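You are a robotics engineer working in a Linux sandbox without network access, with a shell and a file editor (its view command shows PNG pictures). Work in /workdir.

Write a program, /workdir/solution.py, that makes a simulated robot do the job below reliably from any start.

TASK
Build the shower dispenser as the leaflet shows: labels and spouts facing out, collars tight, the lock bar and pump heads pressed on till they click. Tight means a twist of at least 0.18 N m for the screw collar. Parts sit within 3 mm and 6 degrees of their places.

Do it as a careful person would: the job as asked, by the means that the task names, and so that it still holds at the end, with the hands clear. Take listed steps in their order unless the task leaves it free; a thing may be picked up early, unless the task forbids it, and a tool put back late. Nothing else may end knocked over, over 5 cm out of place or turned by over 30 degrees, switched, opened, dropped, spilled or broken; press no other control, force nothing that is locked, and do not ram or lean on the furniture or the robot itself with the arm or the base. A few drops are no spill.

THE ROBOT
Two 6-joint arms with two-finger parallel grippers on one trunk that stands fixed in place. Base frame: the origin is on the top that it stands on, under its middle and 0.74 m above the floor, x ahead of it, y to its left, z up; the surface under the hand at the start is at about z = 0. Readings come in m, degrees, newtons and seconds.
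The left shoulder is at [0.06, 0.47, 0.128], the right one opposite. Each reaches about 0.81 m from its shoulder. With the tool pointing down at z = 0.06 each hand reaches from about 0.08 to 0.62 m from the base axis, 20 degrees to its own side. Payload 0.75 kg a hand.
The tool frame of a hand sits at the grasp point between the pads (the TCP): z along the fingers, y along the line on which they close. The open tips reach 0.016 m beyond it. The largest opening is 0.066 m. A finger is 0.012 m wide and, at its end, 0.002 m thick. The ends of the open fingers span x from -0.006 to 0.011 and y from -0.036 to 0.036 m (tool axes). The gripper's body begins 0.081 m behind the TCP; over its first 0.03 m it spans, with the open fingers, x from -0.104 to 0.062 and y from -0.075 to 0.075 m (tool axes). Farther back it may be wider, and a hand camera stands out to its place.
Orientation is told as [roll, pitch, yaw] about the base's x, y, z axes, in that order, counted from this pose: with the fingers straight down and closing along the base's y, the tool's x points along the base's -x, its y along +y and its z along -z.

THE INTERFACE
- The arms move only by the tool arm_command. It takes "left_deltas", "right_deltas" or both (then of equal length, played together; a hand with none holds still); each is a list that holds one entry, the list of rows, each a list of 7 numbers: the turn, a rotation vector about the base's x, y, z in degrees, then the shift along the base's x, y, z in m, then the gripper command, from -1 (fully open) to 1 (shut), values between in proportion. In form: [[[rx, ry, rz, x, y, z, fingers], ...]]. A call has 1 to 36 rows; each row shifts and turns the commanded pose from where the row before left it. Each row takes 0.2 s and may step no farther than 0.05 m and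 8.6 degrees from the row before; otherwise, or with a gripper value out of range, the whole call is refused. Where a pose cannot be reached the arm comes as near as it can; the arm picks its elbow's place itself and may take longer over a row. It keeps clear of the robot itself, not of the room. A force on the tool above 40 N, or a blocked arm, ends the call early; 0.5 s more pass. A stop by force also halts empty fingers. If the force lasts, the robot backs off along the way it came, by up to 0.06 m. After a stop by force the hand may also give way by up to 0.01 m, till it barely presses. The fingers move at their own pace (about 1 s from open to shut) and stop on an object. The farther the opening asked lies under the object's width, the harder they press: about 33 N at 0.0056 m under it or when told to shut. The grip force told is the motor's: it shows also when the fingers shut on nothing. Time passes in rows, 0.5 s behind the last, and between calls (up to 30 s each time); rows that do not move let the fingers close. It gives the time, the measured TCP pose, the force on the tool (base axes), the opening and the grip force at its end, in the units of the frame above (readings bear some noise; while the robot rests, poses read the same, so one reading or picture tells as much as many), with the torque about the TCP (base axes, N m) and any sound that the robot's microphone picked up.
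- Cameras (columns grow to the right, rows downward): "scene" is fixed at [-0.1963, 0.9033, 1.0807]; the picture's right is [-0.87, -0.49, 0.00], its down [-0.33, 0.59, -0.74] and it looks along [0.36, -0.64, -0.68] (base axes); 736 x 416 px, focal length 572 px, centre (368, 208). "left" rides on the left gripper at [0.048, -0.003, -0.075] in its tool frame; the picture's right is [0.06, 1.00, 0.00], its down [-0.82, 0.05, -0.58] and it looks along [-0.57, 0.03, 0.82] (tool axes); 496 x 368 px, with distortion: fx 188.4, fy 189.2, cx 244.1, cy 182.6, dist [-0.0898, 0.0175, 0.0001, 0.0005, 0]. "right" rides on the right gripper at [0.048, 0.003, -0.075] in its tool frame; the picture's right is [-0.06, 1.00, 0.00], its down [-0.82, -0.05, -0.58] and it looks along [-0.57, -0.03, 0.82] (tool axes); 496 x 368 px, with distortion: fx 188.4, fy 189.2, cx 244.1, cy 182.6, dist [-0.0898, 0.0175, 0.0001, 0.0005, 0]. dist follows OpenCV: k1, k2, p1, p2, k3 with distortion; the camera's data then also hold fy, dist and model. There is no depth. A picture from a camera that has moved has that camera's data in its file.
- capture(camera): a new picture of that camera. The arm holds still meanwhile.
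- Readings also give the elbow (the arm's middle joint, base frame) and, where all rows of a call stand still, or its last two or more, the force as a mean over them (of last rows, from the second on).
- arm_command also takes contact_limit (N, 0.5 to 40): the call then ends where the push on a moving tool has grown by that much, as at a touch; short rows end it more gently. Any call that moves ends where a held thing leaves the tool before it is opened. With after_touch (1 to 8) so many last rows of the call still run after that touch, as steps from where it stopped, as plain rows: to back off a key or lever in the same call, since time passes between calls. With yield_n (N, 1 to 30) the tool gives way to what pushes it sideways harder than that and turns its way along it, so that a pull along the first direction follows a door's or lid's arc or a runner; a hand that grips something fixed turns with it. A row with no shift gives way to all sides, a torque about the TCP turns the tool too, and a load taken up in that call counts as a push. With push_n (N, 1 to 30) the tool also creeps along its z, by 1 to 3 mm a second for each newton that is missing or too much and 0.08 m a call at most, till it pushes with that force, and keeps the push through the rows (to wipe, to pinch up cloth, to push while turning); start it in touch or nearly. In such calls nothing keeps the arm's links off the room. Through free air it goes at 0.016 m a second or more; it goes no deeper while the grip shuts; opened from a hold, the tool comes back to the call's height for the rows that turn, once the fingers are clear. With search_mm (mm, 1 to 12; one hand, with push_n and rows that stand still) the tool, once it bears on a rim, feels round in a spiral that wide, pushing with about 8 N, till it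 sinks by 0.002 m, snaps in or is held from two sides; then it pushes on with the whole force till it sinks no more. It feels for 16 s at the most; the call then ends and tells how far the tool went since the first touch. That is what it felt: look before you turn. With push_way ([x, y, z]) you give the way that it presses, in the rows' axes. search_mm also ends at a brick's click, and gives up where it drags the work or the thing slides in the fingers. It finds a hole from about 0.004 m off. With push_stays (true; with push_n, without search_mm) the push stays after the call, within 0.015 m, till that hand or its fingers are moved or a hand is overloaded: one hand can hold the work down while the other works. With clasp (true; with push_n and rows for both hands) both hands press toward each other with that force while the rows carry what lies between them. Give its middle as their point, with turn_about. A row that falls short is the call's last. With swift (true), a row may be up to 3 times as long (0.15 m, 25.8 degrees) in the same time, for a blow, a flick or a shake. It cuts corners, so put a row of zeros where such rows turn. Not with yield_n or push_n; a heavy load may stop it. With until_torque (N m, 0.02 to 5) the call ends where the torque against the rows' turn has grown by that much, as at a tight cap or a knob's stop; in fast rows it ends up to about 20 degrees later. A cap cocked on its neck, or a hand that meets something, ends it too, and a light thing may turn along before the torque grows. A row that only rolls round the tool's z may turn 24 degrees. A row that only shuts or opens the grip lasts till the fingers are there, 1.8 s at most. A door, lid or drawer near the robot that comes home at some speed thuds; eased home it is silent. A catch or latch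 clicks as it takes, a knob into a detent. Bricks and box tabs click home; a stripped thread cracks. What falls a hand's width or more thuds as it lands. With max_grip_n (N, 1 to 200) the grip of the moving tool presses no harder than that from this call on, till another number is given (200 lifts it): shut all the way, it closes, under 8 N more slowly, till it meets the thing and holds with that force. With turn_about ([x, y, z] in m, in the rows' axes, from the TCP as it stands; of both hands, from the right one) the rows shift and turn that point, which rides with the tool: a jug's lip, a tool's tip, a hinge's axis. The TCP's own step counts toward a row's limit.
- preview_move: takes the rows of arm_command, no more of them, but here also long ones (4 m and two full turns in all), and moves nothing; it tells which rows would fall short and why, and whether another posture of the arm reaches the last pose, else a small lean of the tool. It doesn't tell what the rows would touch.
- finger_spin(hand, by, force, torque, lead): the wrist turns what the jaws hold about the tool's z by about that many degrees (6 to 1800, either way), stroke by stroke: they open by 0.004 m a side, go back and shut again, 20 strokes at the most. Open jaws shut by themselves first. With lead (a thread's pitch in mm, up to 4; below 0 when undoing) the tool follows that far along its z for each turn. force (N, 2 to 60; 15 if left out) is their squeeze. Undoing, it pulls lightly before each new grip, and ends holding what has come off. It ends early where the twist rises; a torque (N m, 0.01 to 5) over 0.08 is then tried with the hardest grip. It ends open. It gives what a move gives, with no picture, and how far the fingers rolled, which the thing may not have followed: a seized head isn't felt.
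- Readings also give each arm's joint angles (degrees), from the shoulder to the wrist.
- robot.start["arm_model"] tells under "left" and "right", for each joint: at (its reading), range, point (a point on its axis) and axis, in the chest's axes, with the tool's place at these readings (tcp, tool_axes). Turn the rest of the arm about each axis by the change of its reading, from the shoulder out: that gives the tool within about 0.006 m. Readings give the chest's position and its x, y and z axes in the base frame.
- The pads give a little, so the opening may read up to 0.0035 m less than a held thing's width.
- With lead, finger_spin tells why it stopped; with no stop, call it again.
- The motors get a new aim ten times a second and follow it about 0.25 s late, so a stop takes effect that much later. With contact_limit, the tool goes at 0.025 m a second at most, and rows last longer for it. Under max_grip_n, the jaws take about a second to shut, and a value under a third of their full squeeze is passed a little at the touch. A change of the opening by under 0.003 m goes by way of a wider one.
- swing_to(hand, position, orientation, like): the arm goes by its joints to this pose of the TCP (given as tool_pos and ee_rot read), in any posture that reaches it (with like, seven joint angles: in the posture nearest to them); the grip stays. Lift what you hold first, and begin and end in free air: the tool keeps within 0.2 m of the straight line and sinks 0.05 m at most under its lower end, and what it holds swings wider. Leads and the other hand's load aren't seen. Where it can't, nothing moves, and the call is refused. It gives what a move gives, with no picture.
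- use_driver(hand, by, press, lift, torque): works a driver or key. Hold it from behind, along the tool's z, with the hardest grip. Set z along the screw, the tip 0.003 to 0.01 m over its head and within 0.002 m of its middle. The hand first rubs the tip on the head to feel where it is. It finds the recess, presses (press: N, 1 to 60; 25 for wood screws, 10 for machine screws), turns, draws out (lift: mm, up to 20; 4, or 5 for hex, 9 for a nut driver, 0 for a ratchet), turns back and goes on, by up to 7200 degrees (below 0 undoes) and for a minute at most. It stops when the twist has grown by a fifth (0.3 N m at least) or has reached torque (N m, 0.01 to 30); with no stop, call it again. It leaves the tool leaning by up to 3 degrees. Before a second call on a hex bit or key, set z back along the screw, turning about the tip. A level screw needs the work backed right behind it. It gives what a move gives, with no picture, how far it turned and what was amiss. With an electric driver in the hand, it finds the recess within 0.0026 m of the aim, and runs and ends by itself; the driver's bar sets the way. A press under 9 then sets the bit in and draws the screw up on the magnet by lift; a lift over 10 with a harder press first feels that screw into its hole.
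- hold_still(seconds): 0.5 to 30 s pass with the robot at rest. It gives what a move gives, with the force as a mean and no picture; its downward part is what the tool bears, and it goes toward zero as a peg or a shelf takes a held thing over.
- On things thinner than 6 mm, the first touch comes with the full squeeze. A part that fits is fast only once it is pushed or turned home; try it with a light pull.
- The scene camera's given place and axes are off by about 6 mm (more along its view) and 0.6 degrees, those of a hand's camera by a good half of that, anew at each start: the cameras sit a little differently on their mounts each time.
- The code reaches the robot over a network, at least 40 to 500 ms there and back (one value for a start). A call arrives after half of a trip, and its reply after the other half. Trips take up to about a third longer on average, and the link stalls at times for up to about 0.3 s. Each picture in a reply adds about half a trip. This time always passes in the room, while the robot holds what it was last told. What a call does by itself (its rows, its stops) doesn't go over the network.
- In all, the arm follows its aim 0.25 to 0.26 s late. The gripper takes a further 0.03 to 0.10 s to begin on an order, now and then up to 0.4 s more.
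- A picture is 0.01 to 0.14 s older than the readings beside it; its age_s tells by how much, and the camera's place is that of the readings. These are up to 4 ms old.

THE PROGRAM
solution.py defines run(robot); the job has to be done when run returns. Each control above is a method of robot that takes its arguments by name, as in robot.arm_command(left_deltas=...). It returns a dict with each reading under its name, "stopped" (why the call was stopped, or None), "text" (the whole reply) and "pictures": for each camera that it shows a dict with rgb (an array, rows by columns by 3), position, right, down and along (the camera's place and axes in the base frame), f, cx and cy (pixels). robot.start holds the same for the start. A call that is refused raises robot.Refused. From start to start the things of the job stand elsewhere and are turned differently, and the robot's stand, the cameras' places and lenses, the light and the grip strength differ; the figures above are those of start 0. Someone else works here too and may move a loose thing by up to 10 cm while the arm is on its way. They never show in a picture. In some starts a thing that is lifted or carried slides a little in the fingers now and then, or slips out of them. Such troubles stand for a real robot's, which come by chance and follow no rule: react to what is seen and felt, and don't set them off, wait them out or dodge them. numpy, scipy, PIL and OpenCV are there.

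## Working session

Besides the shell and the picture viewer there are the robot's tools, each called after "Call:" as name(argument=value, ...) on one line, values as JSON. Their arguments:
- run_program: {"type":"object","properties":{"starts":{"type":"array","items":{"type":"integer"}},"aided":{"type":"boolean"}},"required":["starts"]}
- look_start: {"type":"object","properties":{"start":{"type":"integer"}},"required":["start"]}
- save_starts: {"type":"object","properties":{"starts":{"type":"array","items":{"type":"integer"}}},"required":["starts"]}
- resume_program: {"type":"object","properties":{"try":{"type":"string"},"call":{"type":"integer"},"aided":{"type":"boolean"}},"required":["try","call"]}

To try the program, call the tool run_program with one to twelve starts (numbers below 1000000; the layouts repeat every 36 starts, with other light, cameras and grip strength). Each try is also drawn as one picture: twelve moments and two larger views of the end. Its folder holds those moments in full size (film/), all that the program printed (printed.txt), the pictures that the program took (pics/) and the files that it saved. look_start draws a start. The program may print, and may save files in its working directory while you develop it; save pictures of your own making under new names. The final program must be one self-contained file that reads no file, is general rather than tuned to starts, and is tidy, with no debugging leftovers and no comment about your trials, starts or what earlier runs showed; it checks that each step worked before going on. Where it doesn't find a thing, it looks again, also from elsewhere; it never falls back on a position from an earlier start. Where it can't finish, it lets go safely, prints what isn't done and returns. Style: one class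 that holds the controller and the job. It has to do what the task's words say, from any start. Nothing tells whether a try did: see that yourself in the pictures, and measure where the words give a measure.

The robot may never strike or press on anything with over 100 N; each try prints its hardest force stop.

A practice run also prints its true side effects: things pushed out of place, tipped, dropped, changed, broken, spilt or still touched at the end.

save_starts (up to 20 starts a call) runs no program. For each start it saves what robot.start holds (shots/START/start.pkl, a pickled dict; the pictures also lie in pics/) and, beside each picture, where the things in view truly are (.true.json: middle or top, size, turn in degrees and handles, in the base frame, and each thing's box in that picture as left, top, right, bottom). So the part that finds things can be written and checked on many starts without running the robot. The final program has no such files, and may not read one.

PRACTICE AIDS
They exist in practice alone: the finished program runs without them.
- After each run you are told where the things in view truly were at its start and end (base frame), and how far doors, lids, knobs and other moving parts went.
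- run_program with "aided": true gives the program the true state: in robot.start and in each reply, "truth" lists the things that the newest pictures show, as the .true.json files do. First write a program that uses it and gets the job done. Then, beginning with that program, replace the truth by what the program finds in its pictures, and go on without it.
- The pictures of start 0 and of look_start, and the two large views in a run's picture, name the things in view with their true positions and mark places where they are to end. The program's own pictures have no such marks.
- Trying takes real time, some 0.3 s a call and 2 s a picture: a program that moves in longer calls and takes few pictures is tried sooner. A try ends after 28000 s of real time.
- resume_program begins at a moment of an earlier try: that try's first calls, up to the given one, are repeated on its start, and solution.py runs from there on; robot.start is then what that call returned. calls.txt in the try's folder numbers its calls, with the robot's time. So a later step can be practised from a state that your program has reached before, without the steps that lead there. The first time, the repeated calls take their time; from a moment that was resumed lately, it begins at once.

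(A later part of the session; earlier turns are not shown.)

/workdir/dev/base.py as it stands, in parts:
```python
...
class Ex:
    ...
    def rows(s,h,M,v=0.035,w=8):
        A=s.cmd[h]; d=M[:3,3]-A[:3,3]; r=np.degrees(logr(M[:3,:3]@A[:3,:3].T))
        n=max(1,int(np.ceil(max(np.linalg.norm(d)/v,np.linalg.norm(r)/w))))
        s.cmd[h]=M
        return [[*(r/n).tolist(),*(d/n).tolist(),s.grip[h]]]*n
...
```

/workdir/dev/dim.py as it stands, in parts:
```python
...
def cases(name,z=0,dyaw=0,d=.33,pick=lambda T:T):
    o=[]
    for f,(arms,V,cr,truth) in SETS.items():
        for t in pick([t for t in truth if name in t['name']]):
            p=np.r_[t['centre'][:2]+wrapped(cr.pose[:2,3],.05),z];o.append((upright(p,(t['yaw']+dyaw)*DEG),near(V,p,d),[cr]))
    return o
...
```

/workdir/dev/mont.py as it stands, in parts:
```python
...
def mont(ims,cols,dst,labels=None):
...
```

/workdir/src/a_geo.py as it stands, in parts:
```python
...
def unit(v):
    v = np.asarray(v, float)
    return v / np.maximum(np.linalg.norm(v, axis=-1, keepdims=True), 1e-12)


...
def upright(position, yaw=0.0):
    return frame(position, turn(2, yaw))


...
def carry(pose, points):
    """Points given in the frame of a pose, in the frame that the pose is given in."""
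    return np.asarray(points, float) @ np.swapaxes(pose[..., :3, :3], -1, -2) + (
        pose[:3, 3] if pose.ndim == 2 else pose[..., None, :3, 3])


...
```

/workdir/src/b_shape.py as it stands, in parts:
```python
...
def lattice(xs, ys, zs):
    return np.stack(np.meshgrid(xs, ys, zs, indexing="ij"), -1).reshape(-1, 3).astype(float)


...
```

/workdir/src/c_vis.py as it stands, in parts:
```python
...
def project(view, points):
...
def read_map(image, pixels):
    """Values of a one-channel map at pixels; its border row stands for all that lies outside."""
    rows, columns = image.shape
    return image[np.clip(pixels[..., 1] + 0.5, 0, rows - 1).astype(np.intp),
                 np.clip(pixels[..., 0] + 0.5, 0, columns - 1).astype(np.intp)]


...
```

View /workdir/v/a.png

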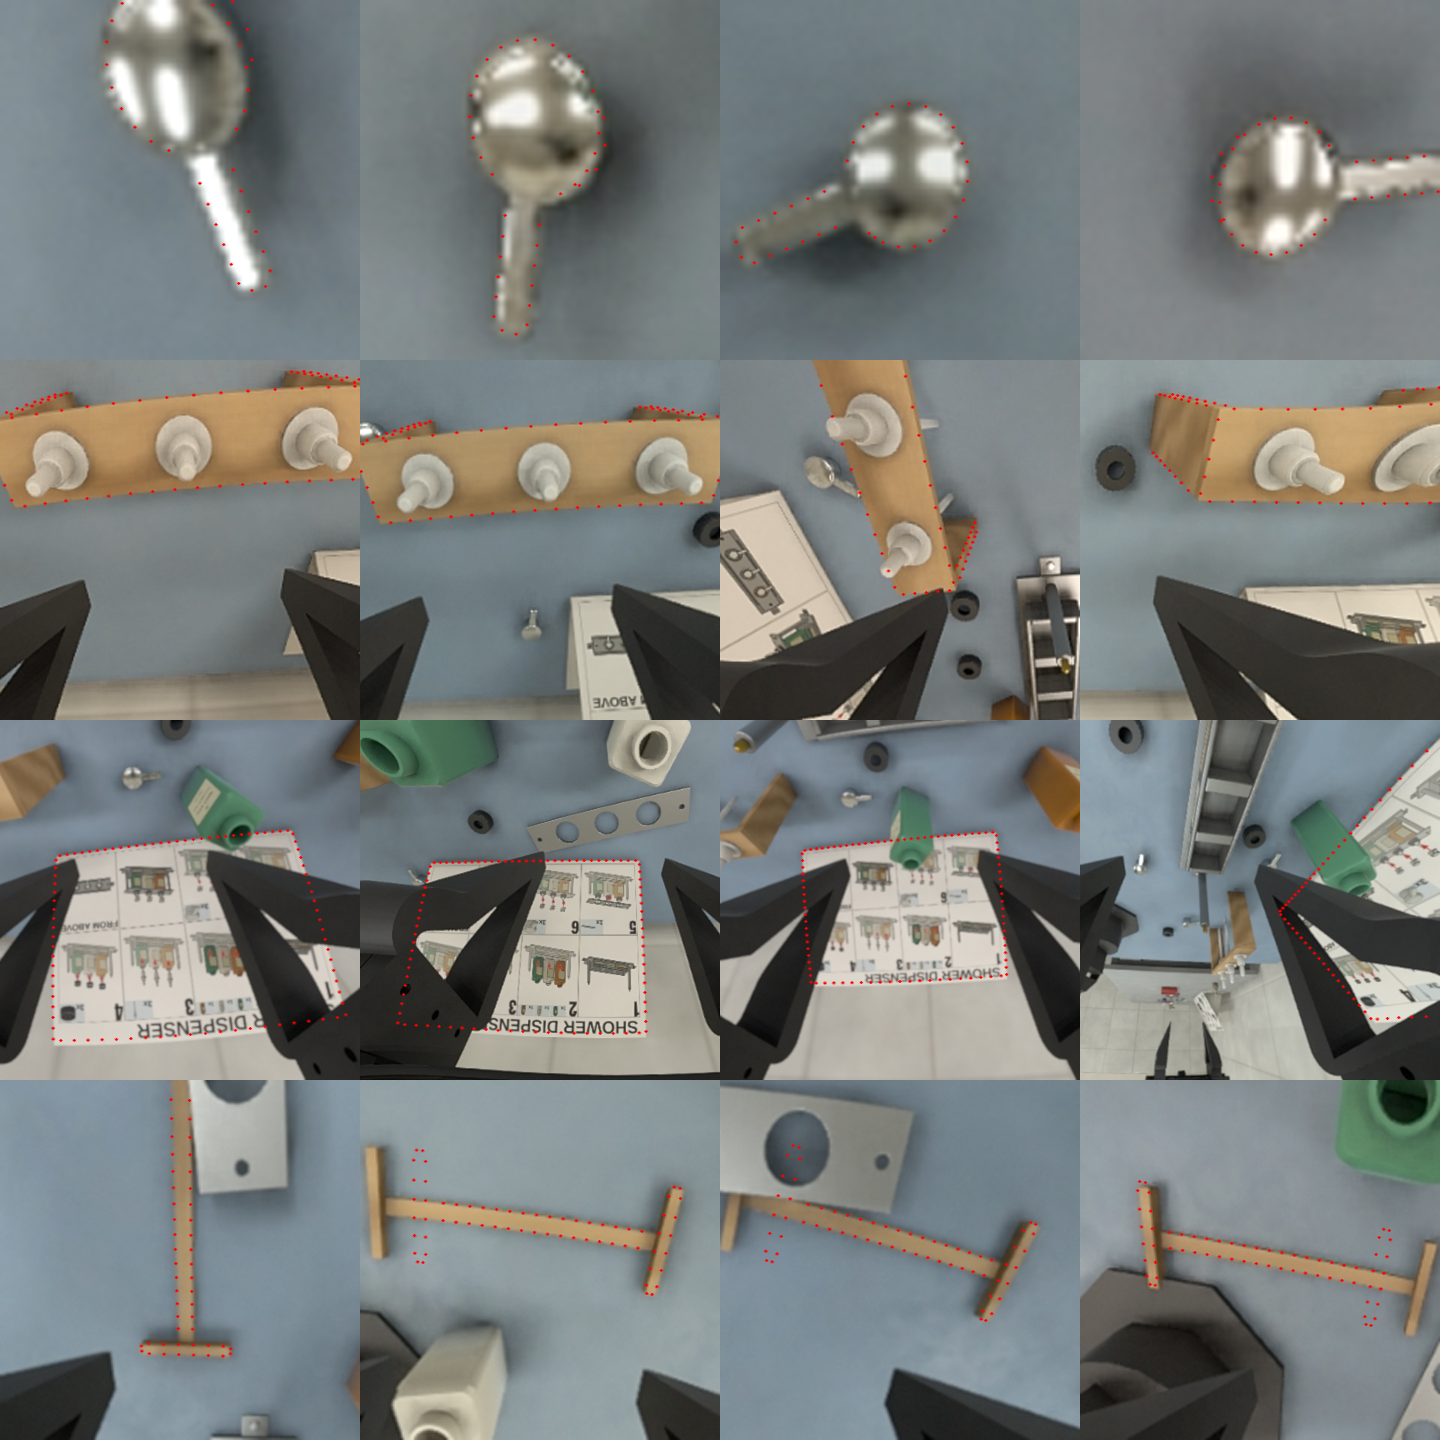

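```bash
cd /workdir; cat > dev/t.py <<'E'
from dim import *
ims=[];lab=[];rows=[]
for name in('white','green','orange'):
  out=[]
  for pose,V,_ in cases(name,0,0,.45):
    for k in range(4):
        P=pose@upright((0,0,0),k*np.pi/2);c=carry(P,np.array([[.025,0,.07]]))[0]
        g=carry(P,lattice([.025],np.linspace(-.03,.03,90),np.linspace(.13,0,195))).reshape(90,195,3).swapaxes(0,1)
        sc=[((unit(v.pose[:3,3]-c)@P[:3,0])/np.linalg.norm(v.pose[:3,3]-c)*(1-read_map(v.mask,project(v,g)).mean())**4,i) for i,v in enumerate(V)]
        v=V[max(sc)[1]];u=project(v,g).astype(np.float32)
        if len(out)<12: out.append(cv2.remap(v.image,u,None,1)[...,::-1].astype(np.uint8))
        w=cv2.remap(v.colours['warmth'],u,None,1);l=cv2.remap(v.colours['light'],u,None,1);rows.append((name,k,round(max(sc)[0],1),np.median(w[75:120,27:63]),np.median(w[160:180,27:63]),np.median(w[22:40,27:63]),np.median(l[160:180,27:63])))
  ims+=out
mont(ims,12,'v/a.png',[i%4 for i in range(36)])
for n in('white','green','orange'):
  for k in range(4): print(n,k,np.array([r[3:] for r in rows if r[:2]==(n,k) and r[2]>.8]).T.round(2).tolist() if 0 else [np.array([r[j] for r in rows if r[:2]==(n,k) and r[2]>.8]) for j in (3,4,6)][:3 if k==1 else 2].__repr__().replace('array','').replace(', dtype=float32','').replace('\n',''))
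E
python3 dev/t.py
```

```text
white 0 [([0.3 , 0.3 , 0.34]), ([0.24, 0.2 , 0.26])]
white 1 [([0.3 , 0.32, 0.3 , 0.27, 0.34]), ([0.19, 0.28, 0.18, 0.17, 0.28]), ([-0.37, -0.14, -0.09,  0.01, -0.3 ])]
white 2 [([0.33, 0.31, 0.34, 0.3 ]), ([0.21, 0.21, 0.19, 0.19])]
white 3 [([0.42]), ([0.18])]
green 0 [([ 0.01, -0.05,  0.01]), ([-0.02, -0.05, -0.03])]
green 1 [([ 0.02, -0.01]), ([-0.04, -0.05]), ([-0.93, -0.9 ])]
green 2 [([-0.05, -0.05, -0.05, -0.02, -0.01]), ([-0.07, -0.05, -0.05, -0.06, -0.03])]
green 3 [([0.43, 0.42, 0.43, 0.42, 0.47]), ([-0.09, -0.06, -0.06, -0.07,  0.04])]
orange 0 [([1.35, 1.24, 1.55, 1.52]), ([0.82, 0.48, 0.87, 1.08])]
orange 1 [([1.6 , 1.01, 1.31]), ([0.44, 0.49, 0.58]), ([-1.09, -0.61, -0.9 ])]
orange 2 [([1.3 , 1.47, 1.6 , 1.4 ]), ([0.79, 0.99, 0.89, 0.71])]
orange 3 [([0.45, 0.48, 0.47, 0.55]), ([1.1 , 0.9 , 0.59, 0.28])]
```

View /workdir/v/a.png

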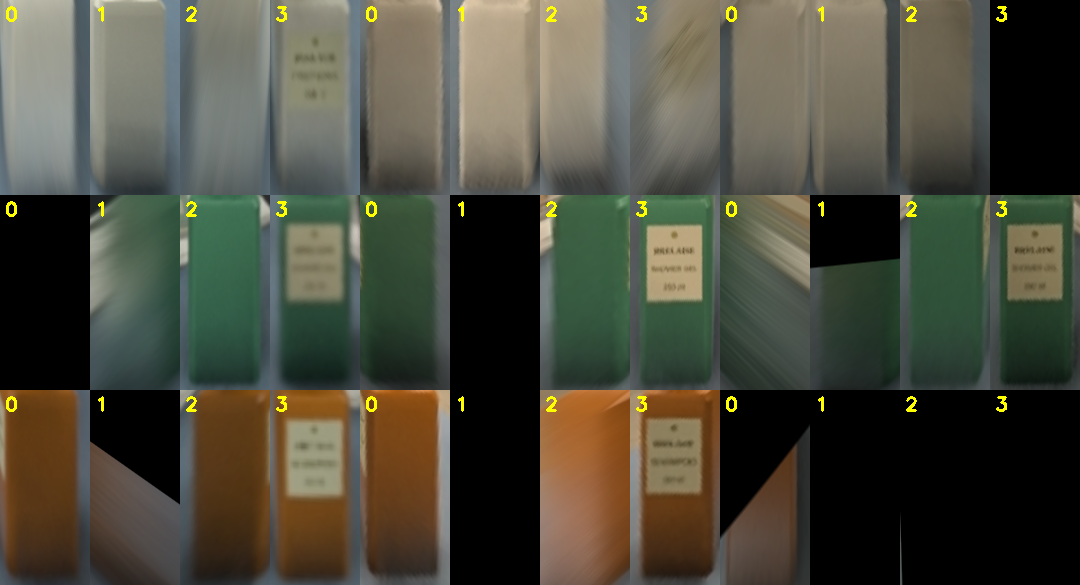

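```bash
cd /workdir && ls -la . src dev && cat src/a_geo.py
```

```text
.:
total 44
drwxr-xr-x  9 agent agent 4096 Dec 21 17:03 .
drwxr-xr-x 22 root  root  4096 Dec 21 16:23 ..
drwxr-xr-x  2 agent agent 4096 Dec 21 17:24 dev
drwxr-xr-x  2 agent agent 4096 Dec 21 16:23 pics
drwxr-xr-x 20 agent agent 4096 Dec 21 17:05 runs
drwxr-xr-x 38 agent agent 4096 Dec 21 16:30 shots
-rw-r--r--  1 agent agent 7856 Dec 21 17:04 solution.py
drwxr-xr-x  2 agent agent 4096 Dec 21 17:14 src
drwxr-xr-x  3 agent agent 4096 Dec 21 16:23 start0
drwxr-xr-x  2 agent agent 4096 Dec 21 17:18 v

dev:
total 96
drwxr-xr-x 2 agent agent 4096 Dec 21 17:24 .
drwxr-xr-x 9 agent agent 4096 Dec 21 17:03 ..
-rw-r--r-- 1 agent agent 2185 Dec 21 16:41 ba.py
-rw-r--r-- 1 agent agent 2939 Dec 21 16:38 ba0.py
-rw-r--r-- 1 agent agent 3979 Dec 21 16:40 ba1.py
-rw-r--r-- 1 agent agent  834 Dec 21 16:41 ba2.py
-rw-r--r-- 1 agent agent 2033 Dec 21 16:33 base.py
-rw-r--r-- 1 agent agent 2012 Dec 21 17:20 cal.py
-rw-r--r-- 1 agent agent 3273 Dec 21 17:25 dim.py
-rw-r--r-- 1 agent agent 6143 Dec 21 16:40 eng.py
-rw-r--r-- 1 agent agent 1502 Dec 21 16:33 ex1.py
-rw-r--r-- 1 agent agent 1749 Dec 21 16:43 ex2.py
-rw-r--r-- 1 agent agent 1177 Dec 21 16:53 ex3.py
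-rw-r--r-- 1 agent agent 2503 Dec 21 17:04 ex4.py
-rw-r--r-- 1 agent agent 2284 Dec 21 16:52 f1.py
-rw-r--r-- 1 agent agent 1678 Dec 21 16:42 k1.py
-rw-r--r-- 1 agent agent  830 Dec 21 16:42 kin.py
-rw-r--r-- 1 agent agent 1451 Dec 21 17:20 lib.py
-rw-r--r-- 1 agent agent  482 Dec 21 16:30 mont.py
-rw-r--r-- 1 agent agent 1276 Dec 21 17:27 t.py
-rw-r--r-- 1 agent agent  400 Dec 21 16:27 up.py
-rw-r--r-- 1 agent agent  998 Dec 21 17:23 v1.py
-rw-r--r-- 1 agent agent  612 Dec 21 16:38 zoom.py

src:
total 44
drwxr-xr-x 2 agent agent  4096 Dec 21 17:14 .
drwxr-xr-x 9 agent agent  4096 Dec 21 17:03 ..
-rw-r--r-- 1 agent agent  5353 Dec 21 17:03 a_geo.py
-rw-r--r-- 1 agent agent  6974 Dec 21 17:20 b_shape.py
-rw-r--r-- 1 agent agent 11162 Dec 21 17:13 c_vis.py
-rw-r--r-- 1 agent agent  6198 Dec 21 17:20 d_cal.py
"""Builds the shower dispenser: bottles, dip-tube pumps, collars, lock bar and pump heads.

Lengths are in metres and angles in radians. Poses are 4x4 matrices in the base frame.
"""
from types import SimpleNamespace as Record

import cv2
import numpy as np
from scipy.spatial.transform import Rotation

DEG = np.pi / 180
UP = np.array([0.0, 0.0, 1.0])
SIDE = {"left": 1, "right": -1}


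# ---------------------------------------------------------------- geometry

def unit(v):
    v = np.asarray(v, float)
    return v / np.maximum(np.linalg.norm(v, axis=-1, keepdims=True), 1e-12)


def turn(axis, angle):
    """Rotation matrices about the x, y or z axis (0, 1, 2)."""
    angle = np.asarray(angle, float)
    i, j = (axis + 1) % 3, (axis + 2) % 3
    out = np.zeros(angle.shape + (3, 3))
    out[..., axis, axis] = 1
    out[..., i, i] = out[..., j, j] = np.cos(angle)
    out[..., j, i] = np.sin(angle)
    out[..., i, j] = -np.sin(angle)
    return out


def rotation(vector):
    return cv2.Rodrigues(np.asarray(vector, float))[0]


def rotvec(matrix):
    return Rotation.from_matrix(matrix).as_rotvec()


def frame(position=(0, 0, 0), axes=np.eye(3)):
    position, axes = np.asarray(position, float), np.asarray(axes, float)
    out = np.zeros(np.broadcast_shapes(position.shape[:-1], axes.shape[:-2]) + (4, 4))
    out[..., :3, :3], out[..., :3, 3], out[..., 3, 3] = axes, position, 1
    return out


def upright(position, yaw=0.0):
    return frame(position, turn(2, yaw))


def inverse(pose):
    axes = np.swapaxes(pose[..., :3, :3], -1, -2)
    return frame(-(axes @ pose[..., :3, 3:])[..., 0], axes)


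def carry(pose, points):
    """Points given in the frame of a pose, in the frame that the pose is given in."""
    return np.asarray(points, float) @ np.swapaxes(pose[..., :3, :3], -1, -2) + (
        pose[:3, 3] if pose.ndim == 2 else pose[..., None, :3, 3])


def nudged(pose, step):
    """A pose turned by step[:3] about its own origin and shifted by step[3:], in base axes."""
    return frame(pose[:3, 3] + step[3:], rotation(step[:3]) @ pose[:3, :3])


def step_between(start, end):
    return np.r_[rotvec(end[:3, :3] @ start[:3, :3].T), end[:3, 3] - start[:3, 3]]


def shifted(pose, shift):
    return frame(pose[..., :3, 3] + shift, pose[..., :3, :3])


def raised(pose, height):
    return shifted(pose, UP * height)


def yaw_of(pose):
    return np.arctan2(pose[1, 0], pose[0, 0])


def lean_of(pose):
    return np.arccos(np.clip(pose[2, 2], -1, 1))


def wrapped(angle, period=2 * np.pi):
    return (angle + period / 2) % period - period / 2


def apart(a, b):
    """Horizontal distance between two poses."""
    return float(np.linalg.norm(a[:2, 3] - b[:2, 3]))


# -------------------------------------------------------------- kinematics

SHOULDER = {hand: np.array([0.06, 0.47 * side, 0.128]) for hand, side in SIDE.items()}
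UPPER_ARM, UPPER_BEND, FOREARM, HAND = 0.30594, 11.31 * DEG, 0.3, 0.2
JOINT_LOW = np.array([-165, -95, 27, -165, 14, -168]) * DEG
JOINT_HIGH = np.array([165, 66, 170, 165, 121, 168]) * DEG
TOOL_DOWN = np.diag([-1.0, 1.0, -1.0])
WRIST_TO_TOOL = turn(1, 90 * DEG)
CAMERA_MOUNT = {
    "left": frame((0.0478, -0.0029, -0.076), rotation(np.array([-28.0, -26.47, 83.63]) * DEG)),
    "right": frame((0.048, 0.0027, -0.076), rotation(np.array([-26.83, -28.53, 90.22]) * DEG)),
}


def tool_at(position, yaw=0.0, lean=0.0):
    """Tool pose: fingers down, leant about their closing line (camera side down), then turned."""
    return frame(position, turn(2, yaw) @ turn(1, -np.asarray(lean)) @ TOOL_DOWN)


def arm_chain(hand, joints):
    """Elbow, wrist and tool pose for joint angles of shape (..., 6)."""
    heading, shoulder, elbow, twist, bend, roll = np.moveaxis(np.asarray(joints, float), -1, 0)
    base = turn(2, heading)
    elbow_at = SHOULDER[hand] + UPPER_ARM * (base @ turn(1, shoulder + UPPER_BEND))[..., 2]
    forearm = base @ turn(1, shoulder + elbow - 90 * DEG)
    wrist_at = elbow_at + FOREARM * forearm[..., 0]
    axes = forearm @ turn(0, twist) @ turn(1, bend) @ turn(0, roll) @ WRIST_TO_TOOL
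    return elbow_at, wrist_at, frame(wrist_at + HAND * axes[..., 2], axes)


def tool_pose(hand, joints):
    return arm_chain(hand, joints)[2]


def joints_for(hand, pose):
    """Joint angles for tool poses; poses beyond reach give a stretched, out-of-range elbow."""
    reach = pose[..., :3, 3] - HAND * pose[..., :3, 2] - SHOULDER[hand]
    heading = np.arctan2(reach[..., 1], reach[..., 0])
    span = np.linalg.norm(reach, axis=-1)
    at_shoulder = np.arccos(np.clip((UPPER_ARM ** 2 + span ** 2 - FOREARM ** 2) / (2 * UPPER_ARM * span), -1, 1))
    at_elbow = np.arccos(np.clip((UPPER_ARM ** 2 + FOREARM ** 2 - span ** 2) / (2 * UPPER_ARM * FOREARM), -1, 1))
    shoulder = np.arccos(reach[..., 2] / span) - at_shoulder - UPPER_BEND
    elbow = np.pi - at_elbow + UPPER_BEND
    forearm = turn(2, heading) @ turn(1, shoulder + elbow - 90 * DEG)
    wrist = np.swapaxes(forearm, -1, -2) @ pose[..., :3, :3] @ WRIST_TO_TOOL.T
    twist = np.arctan2(wrist[..., 1, 0], -wrist[..., 2, 0])
    bend = np.arccos(np.clip(wrist[..., 0, 0], -1, 1))
    roll = np.arctan2(wrist[..., 0, 1], wrist[..., 0, 2])
    return np.stack([heading, shoulder, elbow, twist, bend, roll], -1)


def joint_margin(joints):
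    return np.minimum(joints - JOINT_LOW, JOINT_HIGH - joints).min(-1)
```

```bash
cd /workdir && cat src/b_shape.py src/c_vis.py
```

```text
# ------------------------------------------------------------------ shapes
# An edge sample is: point, direction, outward normal, radius of the rod that it is the
# silhouette of, and contrast (1: lighter inside, -1: darker inside, 0: either).
# A solid is: centre, half sizes, and 1 for a cylinder about z or 0 for a box.

def samples(points, direction, outward, radius, contrast):
    count = len(points)
    return np.c_[points, np.broadcast_to(direction, (count, 3)), np.broadcast_to(outward, (count, 3)),
                 np.broadcast_to(radius, count), np.full(count, contrast)]


def between(a, b, count):
    a, b = np.asarray(a, float), np.asarray(b, float)
    return a + np.multiply.outer((np.arange(count) + 0.5) / count, b - a)


def circle(z, radius, count, x=0.0, y=0.0, arc=(0, 2 * np.pi)):
    angle = between(*arc, count)
    return np.c_[x + radius * np.cos(angle), y + radius * np.sin(angle), np.full(count, z)]


def lattice(xs, ys, zs):
    return np.stack(np.meshgrid(xs, ys, zs, indexing="ij"), -1).reshape(-1, 3).astype(float)


def line(a, b, count, outward=(0, 0, 0), contrast=0):
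    return samples(between(a, b, count), unit(np.subtract(b, a)), outward, 0, contrast)


def ring(z, radius, count, contrast=0, x=0.0, y=0.0, arc=(0, 2 * np.pi)):
    outward = circle(0, 1, count, arc=arc)
    return samples(circle(z, radius, count, x, y, arc), np.cross(UP, outward), outward, 0, contrast)


def rod(a, b, radius, count, contrast=0):
    return np.vstack([samples(between(a, b, count), unit(np.subtract(b, a)), (0, 0, 0), side * radius, contrast)
                      for side in (-1, 1)])


def rectangle(x, y, z, along_x, along_y, contrast=0, shift=0.0):
    return np.vstack(
        [line((-x, shift + k * y, z), (x, shift + k * y, z), along_x, (0, k, 0), contrast) for k in (-1, 1)]
        + [line((k * x, shift - y, z), (k * x, shift + y, z), along_y, (k, 0, 0), contrast) for k in (-1, 1)])


def block(half_x, half_y, bottom, top, x=0.0, y=0.0):
    return [x, y, (bottom + top) / 2, half_x, half_y, (top - bottom) / 2, 0]


def cylinder(radius, bottom, top, x=0.0, y=0.0):
    return [x, y, (bottom + top) / 2, radius, radius, (top - bottom) / 2, 1]


def shape(edges, solids, probes=(), period=2 * np.pi, yaws=1, cell=0.005):
    """probes: (points, colour, weight) that a search tests; period: of the shape's symmetry."""
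    return Record(edges=np.vstack(edges), solids=np.array(solids, float).reshape(-1, 7), probes=probes,
                  period=period, yaws=yaws, cell=cell)


BAY_PITCH, POST_Y, POST_TOP, PIN_TOP, CRADLE_FLOOR, CRADLE_RIM = 0.068, 0.12, 0.1335, 0.149, 0.007, 0.045


def cradle_shape():
    edges = [rectangle(0.0396, 0.1347, 0.007, 8, 24)]
    solids = [block(0.0396, 0.1347, 0, 0.007)]
    for k in (-1, 1):
        edges += [line((k * 0.0307, -0.1, CRADLE_RIM), (k * 0.0307, 0.1, CRADLE_RIM), 20, (k, 0, 0), 1),
                  line((k * 0.0272, -0.1, CRADLE_RIM), (k * 0.0272, 0.1, CRADLE_RIM), 20, (-k, 0, 0), 1),
                  line((-0.025, k * 0.0951, CRADLE_RIM), (0.025, k * 0.0951, CRADLE_RIM), 8, (0, -k, 0), 1),
                  rectangle(0.025, 0.0069, CRADLE_RIM, 8, 0, 1, k * 0.034),
                  line((-0.0116, k * 0.1566, 0.0036), (0.0116, k * 0.1566, 0.0036), 4, (0, k, 0)),
                  rectangle(0.0116, 0.009, 0.0036, 0, 3, 0, k * 0.147),
                  rod((0, k * POST_Y, 0.05), (0, k * POST_Y, POST_TOP), 0.0069, 10),
                  ring(POST_TOP, 0.0069, 10, 1, y=k * POST_Y),
                  rod((0, k * POST_Y, 0.1355), (0, k * POST_Y, 0.146), 0.003, 3)]
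        solids += [block(0.00175, 0.1026, 0, CRADLE_RIM, x=k * 0.02895),
                   block(0.0307, 0.00375, 0, CRADLE_RIM, y=k * 0.09885),
                   block(0.0307, 0.0069, 0, CRADLE_RIM, y=k * 0.034),
                   cylinder(0.0069, 0, POST_TOP, y=k * POST_Y), cylinder(0.003, POST_TOP, PIN_TOP, y=k * POST_Y)]
    probes = [(lattice([-0.03, 0, 0.03], np.linspace(-0.125, 0.125, 7), [0.007]), "plain", 1),
              (np.r_[lattice([-0.058, 0.058], np.linspace(-0.13, 0.13, 7), [0.007]),
                     lattice([-0.028, 0.028], [-0.15, 0.15], [0.007])], "table", 1)]
    return shape(edges, solids, probes, np.pi, 36, 0.006)


def finger_shape(opening):
    """The outlines of the two fingers as their camera sees them, in the tool frame."""
    edges = []
    for k in (-1, 1):
        at = np.array([0, k * opening / 2, 0]) + FINGER_OUTLINE * (1, k, 1)
        edges += [line(at[0], at[1], 14, (0, 0, 1), -1), line(at[2], at[3], 14, (0, -k, 0), -1)]
    return shape(edges, [])


FINGER_OUTLINE = np.array([(7.5, 1.0, 17.4), (16.2, 17.0, -23.2), (-0.8, -0.5, 15.4), (-16.8, 3.8, -31.6)]) / 1000
FINGER_PARTS = [np.array(corners) / 1000 for corners in (
    [(7.5, 0, 17.4), (-0.8, -0.5, 15.4), (7.5, 1.5, 17.4), (-0.8, 1.5, 15.4),
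     (19, 4.8, -38), (19, 23, -38), (-23.7, 5.7, -52), (-23.7, 23, -52)],
    [(24, 5, -42), (24, 24, -42), (-23.7, 5.7, -52), (-23.7, 24, -52),
     (21, 6, -73), (21, 24, -73), (-18, 6, -73), (-18, 24, -73)])]


# ------------------------------------------------------------------ solids

def gather(things):
    """The solids of some things, with the poses that take base points into each one's frame."""
    poses = [thing.pose @ frame(thing.shape.solids[:, :3]) for thing in things]
    solids = np.vstack([np.zeros((0, 7))] + [thing.shape.solids for thing in things])
    return Record(into=inverse(np.concatenate([np.zeros((0, 4, 4))] + poses)),
                  half=solids[:, None, 3:6], round=solids[:, None, 6] > 0)


def distance_to(solids, points):
    """Signed distance from each point to the nearest solid."""
    local = carry(solids.into, points)
    over = np.abs(local) - solids.half
    radial = np.hypot(local[..., 0], local[..., 1]) - solids.half[..., 0]
    over[..., 0] = np.where(solids.round, radial, over[..., 0])
    over[..., 1] = np.where(solids.round, -1, over[..., 1])
    outside = np.maximum(over, 0)
    gap = np.sqrt(np.einsum("snk,snk->sn", outside, outside))
    gap += np.minimum(np.maximum(np.maximum(over[..., 0], over[..., 1]), over[..., 2]), 0)
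    return gap.min(0, initial=1.0)


def hidden_by(solids, eye, points, skin=0.0004):
    """Which points a solid hides from the eye."""
    start = carry(solids.into, eye[None])
    way = carry(solids.into, points) - start
    way[np.abs(way) < 1e-9] = 1e-9
    half = solids.half - skin
    a, b = (-half - start) / way, (half - start) / way
    enter, leave = np.minimum(a, b).max(-1), np.maximum(a, b).min(-1)
    square, mixed = (way[..., :2] ** 2).sum(-1), (way[..., :2] * start[..., :2]).sum(-1)
    root = np.sqrt(np.maximum(mixed ** 2 - square * ((start[..., :2] ** 2).sum(-1) - half[..., 0] ** 2), 0))
    enter = np.where(solids.round, np.maximum(enter, (-mixed - root) / square), enter)
    leave = np.where(solids.round, np.minimum(leave, (-mixed + root) / square), leave)
    return ((enter < leave) & (enter < 1) & (leave > 0)).any(0)


# ---------------------------------------------------------------- pictures

def project(view, points):
    local = (points - view.pose[:3, 3]) @ view.pose[:3, :3]
    depth = np.maximum(local[..., 2], 1e-3)
    x, y = local[..., 0] / depth, local[..., 1] / depth
    square = np.minimum(x * x + y * y, 6)
    k1, k2, p1, p2 = view.dist[:4]
    gain = 1 + square * (k1 + k2 * square) + 2 * (p1 * y + p2 * x)
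    return np.stack([(x * gain + p2 * square) * view.focal[0] + view.centre[0],
                     (y * gain + p1 * square) * view.focal[1] + view.centre[1]], -1)


def read_map(image, pixels):
    """Values of a one-channel map at pixels; its border row stands for all that lies outside."""
    rows, columns = image.shape
    return image[np.clip(pixels[..., 1] + 0.5, 0, rows - 1).astype(np.intp),
                 np.clip(pixels[..., 0] + 0.5, 0, columns - 1).astype(np.intp)]


def paint_hull(view, mask, corners):
    """Marks what a convex body covers in a picture."""
    first, second = np.triu_indices(len(corners), 1)
    points = between(corners[first], corners[second], 12).reshape(-1, 3)
    local = (np.r_[points, corners] - view.pose[:3, 3]) @ view.pose[:3, :3]
    flat = local[local[:, 2] > 0.003]
    if len(flat) < 3:
        return
    hull = cv2.convexHull((flat[:, :2] / flat[:, 2:]).astype(np.float32))[:, 0]
    rim = np.swapaxes(between(hull, np.roll(hull, -1, 0), 16), 0, 1).reshape(-1, 2)
    pixels = project(view, carry(view.pose, np.c_[np.r_[rim], np.ones(len(rim))]))
    cv2.fillPoly(mask, [np.clip(pixels, -5000, 5000).round().astype(np.int32)], 1)


def finger_mask(view):
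    """Pixels that the fingers or the picture's border spoil."""
    mask = np.zeros(view.image.shape[:2], np.uint8)
    for side in (-1, 1):
        for corners in FINGER_PARTS:
            paint_hull(view, mask, carry(view.tool, corners * (1, side, 1) + (0, side * view.opening / 2, 0)))
    mask = cv2.dilate(mask, np.ones((5, 5)))
    mask[:3] = mask[-12:] = mask[:, :3] = mask[:, -3:] = 1
    return mask


def cover_mask(view, things):
    """Pixels that the fingers or some known things take up."""
    mask = np.zeros_like(view.mask)
    for thing in things:
        for solid in thing.shape.solids:
            corners = (np.r_[circle(-1, 1.08, 8), circle(1, 1.08, 8)] if solid[6]
                       else lattice([-1, 1], [-1, 1], [-1, 1]))
            paint_hull(view, mask, carry(thing.pose, solid[:3] + corners * solid[3:6]))
    return cv2.dilate(mask, np.ones((5, 5))) | view.mask


def log_colours(image):
    return np.log(cv2.GaussianBlur(image, (0, 0), 0.8) + 10)


def table_colour(image):
    """Log colour of the bluish table, from the part of a picture above the fingers."""
    colours = log_colours(image)[:135:2, 40:-40:2].reshape(-1, 3)
    warmth = colours[:, 0] - colours[:, 2]
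    return np.median(colours[warmth < np.quantile(warmth, 0.5)], 0)


def ramp(value, low, high):
    return np.clip((value - low) / (high - low), 0, 1)


def colour_maps(image, table):
    """How well each pixel (0 to 1) fits each colour of the job, judged against the table's."""
    red, green, blue = np.moveaxis(log_colours(image) - table.astype(np.float32), -1, 0)
    warmth, greenness = red - blue, green - (red + blue) / 2
    bluish = ramp(warmth, 0.19, 0.09)
    is_green = ramp(greenness, 0.1, 0.2) * ramp(warmth, 0.4, 0.3)
    plain = (1 - bluish) * ramp(warmth, 0.68, 0.55) * (1 - is_green)
    on_table = bluish * (1 - is_green)
    light = green - np.median(green[on_table > 0.5]) if (on_table > 0.5).any() else green
    dark = ramp(light, -0.3, -0.55)
    shine = ramp(light, 0.3, 0.5) * ramp(warmth, 0.68, 0.55) * (1 - is_green)
    maps = dict(table=on_table * (1 - shine), plain=np.maximum(plain, shine), green=is_green, dark=dark * (1 - is_green),
                pale=np.maximum(plain * ramp(light, -0.6, -0.3), shine),
                wood=ramp(warmth, 0.55, 0.68) * ramp(warmth, 1.45, 1.2), orange=ramp(warmth, 1.0, 1.3))
    maps.update(warmth=warmth, light=light)
    return maps


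def edge_points(edges, pose, eye):
    """Edge samples in the base frame as seen from the eye: points, directions, outward normals."""
    points, along, outward = carry(pose, edges[:, :3]), edges[:, 3:6] @ pose[:3, :3].T, edges[:, 6:9] @ pose[:3, :3].T
    radius = edges[:, 9:10]
    sight = eye - points
    sight -= along * (sight * along).sum(1, keepdims=True)
    span = np.linalg.norm(sight, axis=1, keepdims=True) + 1e-9
    sideways = np.cross(along, sight / span) * np.sign(radius)
    sine = np.minimum(np.abs(radius) / span, 0.99)
    points = points + np.abs(radius) * (sideways * np.sqrt(1 - sine ** 2) + sight / span * sine)
    return points, along, np.where(radius != 0, sideways, outward)


def trace_edges(view, points, along, outward, contrast, reach):
    """Looks across each edge for the picture's own edge: its offset in pixels, normal and weight."""
    pixels = project(view, points)
    tangent = unit(project(view, points + along * 1e-4) - pixels)
    normal = tangent[:, ::-1] * (-1, 1)
    normal *= np.where(((project(view, points + outward * 1e-4) - pixels) * normal).sum(1) < 0, -1, 1)[:, None]
    steps = np.arange(-2 * int(reach + 2), 2 * int(reach + 2) + 1) * 0.5
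    grid = (pixels[:, None, None] + steps[:, None, None] * normal[:, None, None]
            + np.array([-1.0, 0, 1])[:, None] * tangent[:, None, None]).reshape(len(pixels), -1, 2)
    profile = cv2.remap(view.image, grid.astype(np.float32), None, cv2.INTER_CUBIC, borderMode=cv2.BORDER_REPLICATE)
    profile = profile.reshape(len(pixels), len(steps), 3, 3).mean(2)
    slope = (profile[:, 3:] + profile[:, 2:-1] - profile[:, 1:-2] - profile[:, :-3]) / 2
    steps = steps[1:-2] + 0.25
    grey = slope.mean(2)
    strength = np.hypot(np.where(contrast[:, None] == 0, grey, np.maximum(-contrast[:, None] * grey, 0)),
                        2 * np.linalg.norm(slope - grey[..., None], axis=2))
    peak = (strength[:, 1:-1] >= strength[:, :-2]) & (strength[:, 1:-1] > strength[:, 2:])
    merit = peak * np.sqrt(strength[:, 1:-1]) * np.exp(-0.5 * (steps[1:-1] / (0.6 * reach)) ** 2)
    row, best = np.arange(len(pixels)), merit.argmax(1) + 1
    before, at, after = strength[row, best - 1], strength[row, best], strength[row, best + 1]
    offset = steps[best] + 0.25 * (before - after) / np.minimum(before - 2 * at + after, -1e-6)
    weight = ramp(at, 2, 10) * (np.abs(offset) < reach) * (merit.max(1) > 0)
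    return np.clip(offset, -reach, reach), normal, weight


def fit_pose(thing, views, slack, others=(), reaches=(5, 3.5, 2.5, 2, 1.5), prior=None, masked=True):
    """Fits a thing's edges to pictures, within slack (three turns, three shifts) of a prior pose.

    Gives the pose, its covariance, the number of edge samples in view and the share that fit.
    """
    edges, pose = thing.shape.edges, thing.pose
    prior = pose if prior is None else prior
    stiffness = np.diag(1 / np.asarray(slack, float) ** 2) if np.ndim(slack) == 1 else np.linalg.inv(slack)
    blockers = gather(others)
    in_view = []
    for view in views:
        points = edge_points(edges, pose, view.pose[:3, 3])[0]
        pixels = project(view, points)
        free = read_map(view.mask, pixels) == 0 if masked else (pixels[:, 1] > 4) & (pixels[:, 1] < len(view.mask) - 4)
        if free.any():
            free[free] = ~hidden_by(blockers, view.pose[:3, 3], points[free])
        in_view.append(np.flatnonzero(free))
    seen = matched = 0
    information = stiffness
    for reach in reaches:
        information, pull = stiffness.copy(), stiffness @ step_between(pose, prior)
        own = gather([Record(shape=thing.shape, pose=pose)])
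        seen = matched = 0
        for view, chosen in zip(views, in_view):
            if len(chosen) < 4:
                continue
            points, along, outward = edge_points(edges[chosen], pose, view.pose[:3, 3])
            keep = ~hidden_by(own, view.pose[:3, 3], points)
            if not keep.any():
                continue
            points = points[keep]
            offset, normal, weight = trace_edges(view, points, along[keep], outward[keep], edges[chosen[keep], 10], reach)
            pixels = project(view, points)
            gain = ((project(view, points + 1e-5 * np.eye(3)[:, None]) - pixels) * normal).sum(-1).T / 1e-5
            slope = np.c_[np.cross(points - pose[:3, 3], gain), gain]
            trust = weight / (1 + (offset / (0.3 * reach)) ** 2)
            information += slope.T @ (slope * trust[:, None])
            pull += slope.T @ (trust * offset)
            seen += len(points)
            matched += (np.minimum(3 * weight, 1) * (np.abs(offset) < 0.8)).sum()
        pose = nudged(pose, np.linalg.solve(information, pull))
    return Record(pose=pose, spread=np.linalg.inv(information), seen=seen, match=matched / max(seen, 1))


def colour_score(views, masks, probes, poses):
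    """For each pose, how well the pictures' colours agree with a shape's probes (-1 to 1)."""
    total, weights = np.zeros(len(poses)), np.full(len(poses), 0.3)
    for view, mask in zip(views, masks):
        middle = project(view, poses[:, :3, 3])
        near = np.flatnonzero((np.abs(middle - view.centre) < view.centre + 60).all(1))
        agree, count = np.zeros(len(near)), np.zeros(len(near))
        for points, colour, weight in probes:
            pixels = project(view, carry(poses[near], points))
            free = 1 - read_map(mask, pixels)
            value = read_map(view.colours[colour.removeprefix("not ")], pixels)
            agree += weight * (free * (2 * value - 1)).mean(1) * (-1 if colour.startswith("not ") else 1)
            count += weight * free.mean(1)
        whole = sum(weight for _, _, weight in probes)
        weight = (count / whole) ** 2 * np.minimum(0.3 / np.linalg.norm(poses[near, :3, 3] - view.pose[:3, 3], axis=1), 1.5) ** 2
        total[near] += weight * agree / np.maximum(count, 1e-6)
        weights[near] += weight
    return total / weights


def search(model, views, known, area, attitudes=(np.eye(4),), count=4):
    """The best-looking poses for a shape on the table within area (x from, x to, y from, y to)."""
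    masks = [cover_mask(view, known) for view in views]
    cells = lattice(np.arange(area[0], area[1], model.cell), np.arange(area[2], area[3], model.cell), [0])
    found = []
    for attitude in attitudes:
        points, colour, _ = model.probes[0]
        core = carry(attitude, points.mean(0, keepdims=True)) * UP
        merit = colour_score(views, masks, [(core, colour, 1)], frame(cells))
        places = cells[np.argsort(-merit)[:min(1500, (merit > 0).sum())]]
        yaws = np.arange(model.yaws) * model.period / model.yaws
        poses = (upright(places[:, None], yaws) @ attitude).reshape(-1, 4, 4)
        found += zip(colour_score(views, masks, model.probes, poses), poses)
    found.sort(key=lambda pair: -pair[0])
    best = []
    for score, pose in found:
        if score < 0.1 or len(best) == count:
            break
        if all(apart(pose, other.pose) > 0.02 for other in best):
            best.append(Record(shape=model, pose=pose, score=score))
    return best
```

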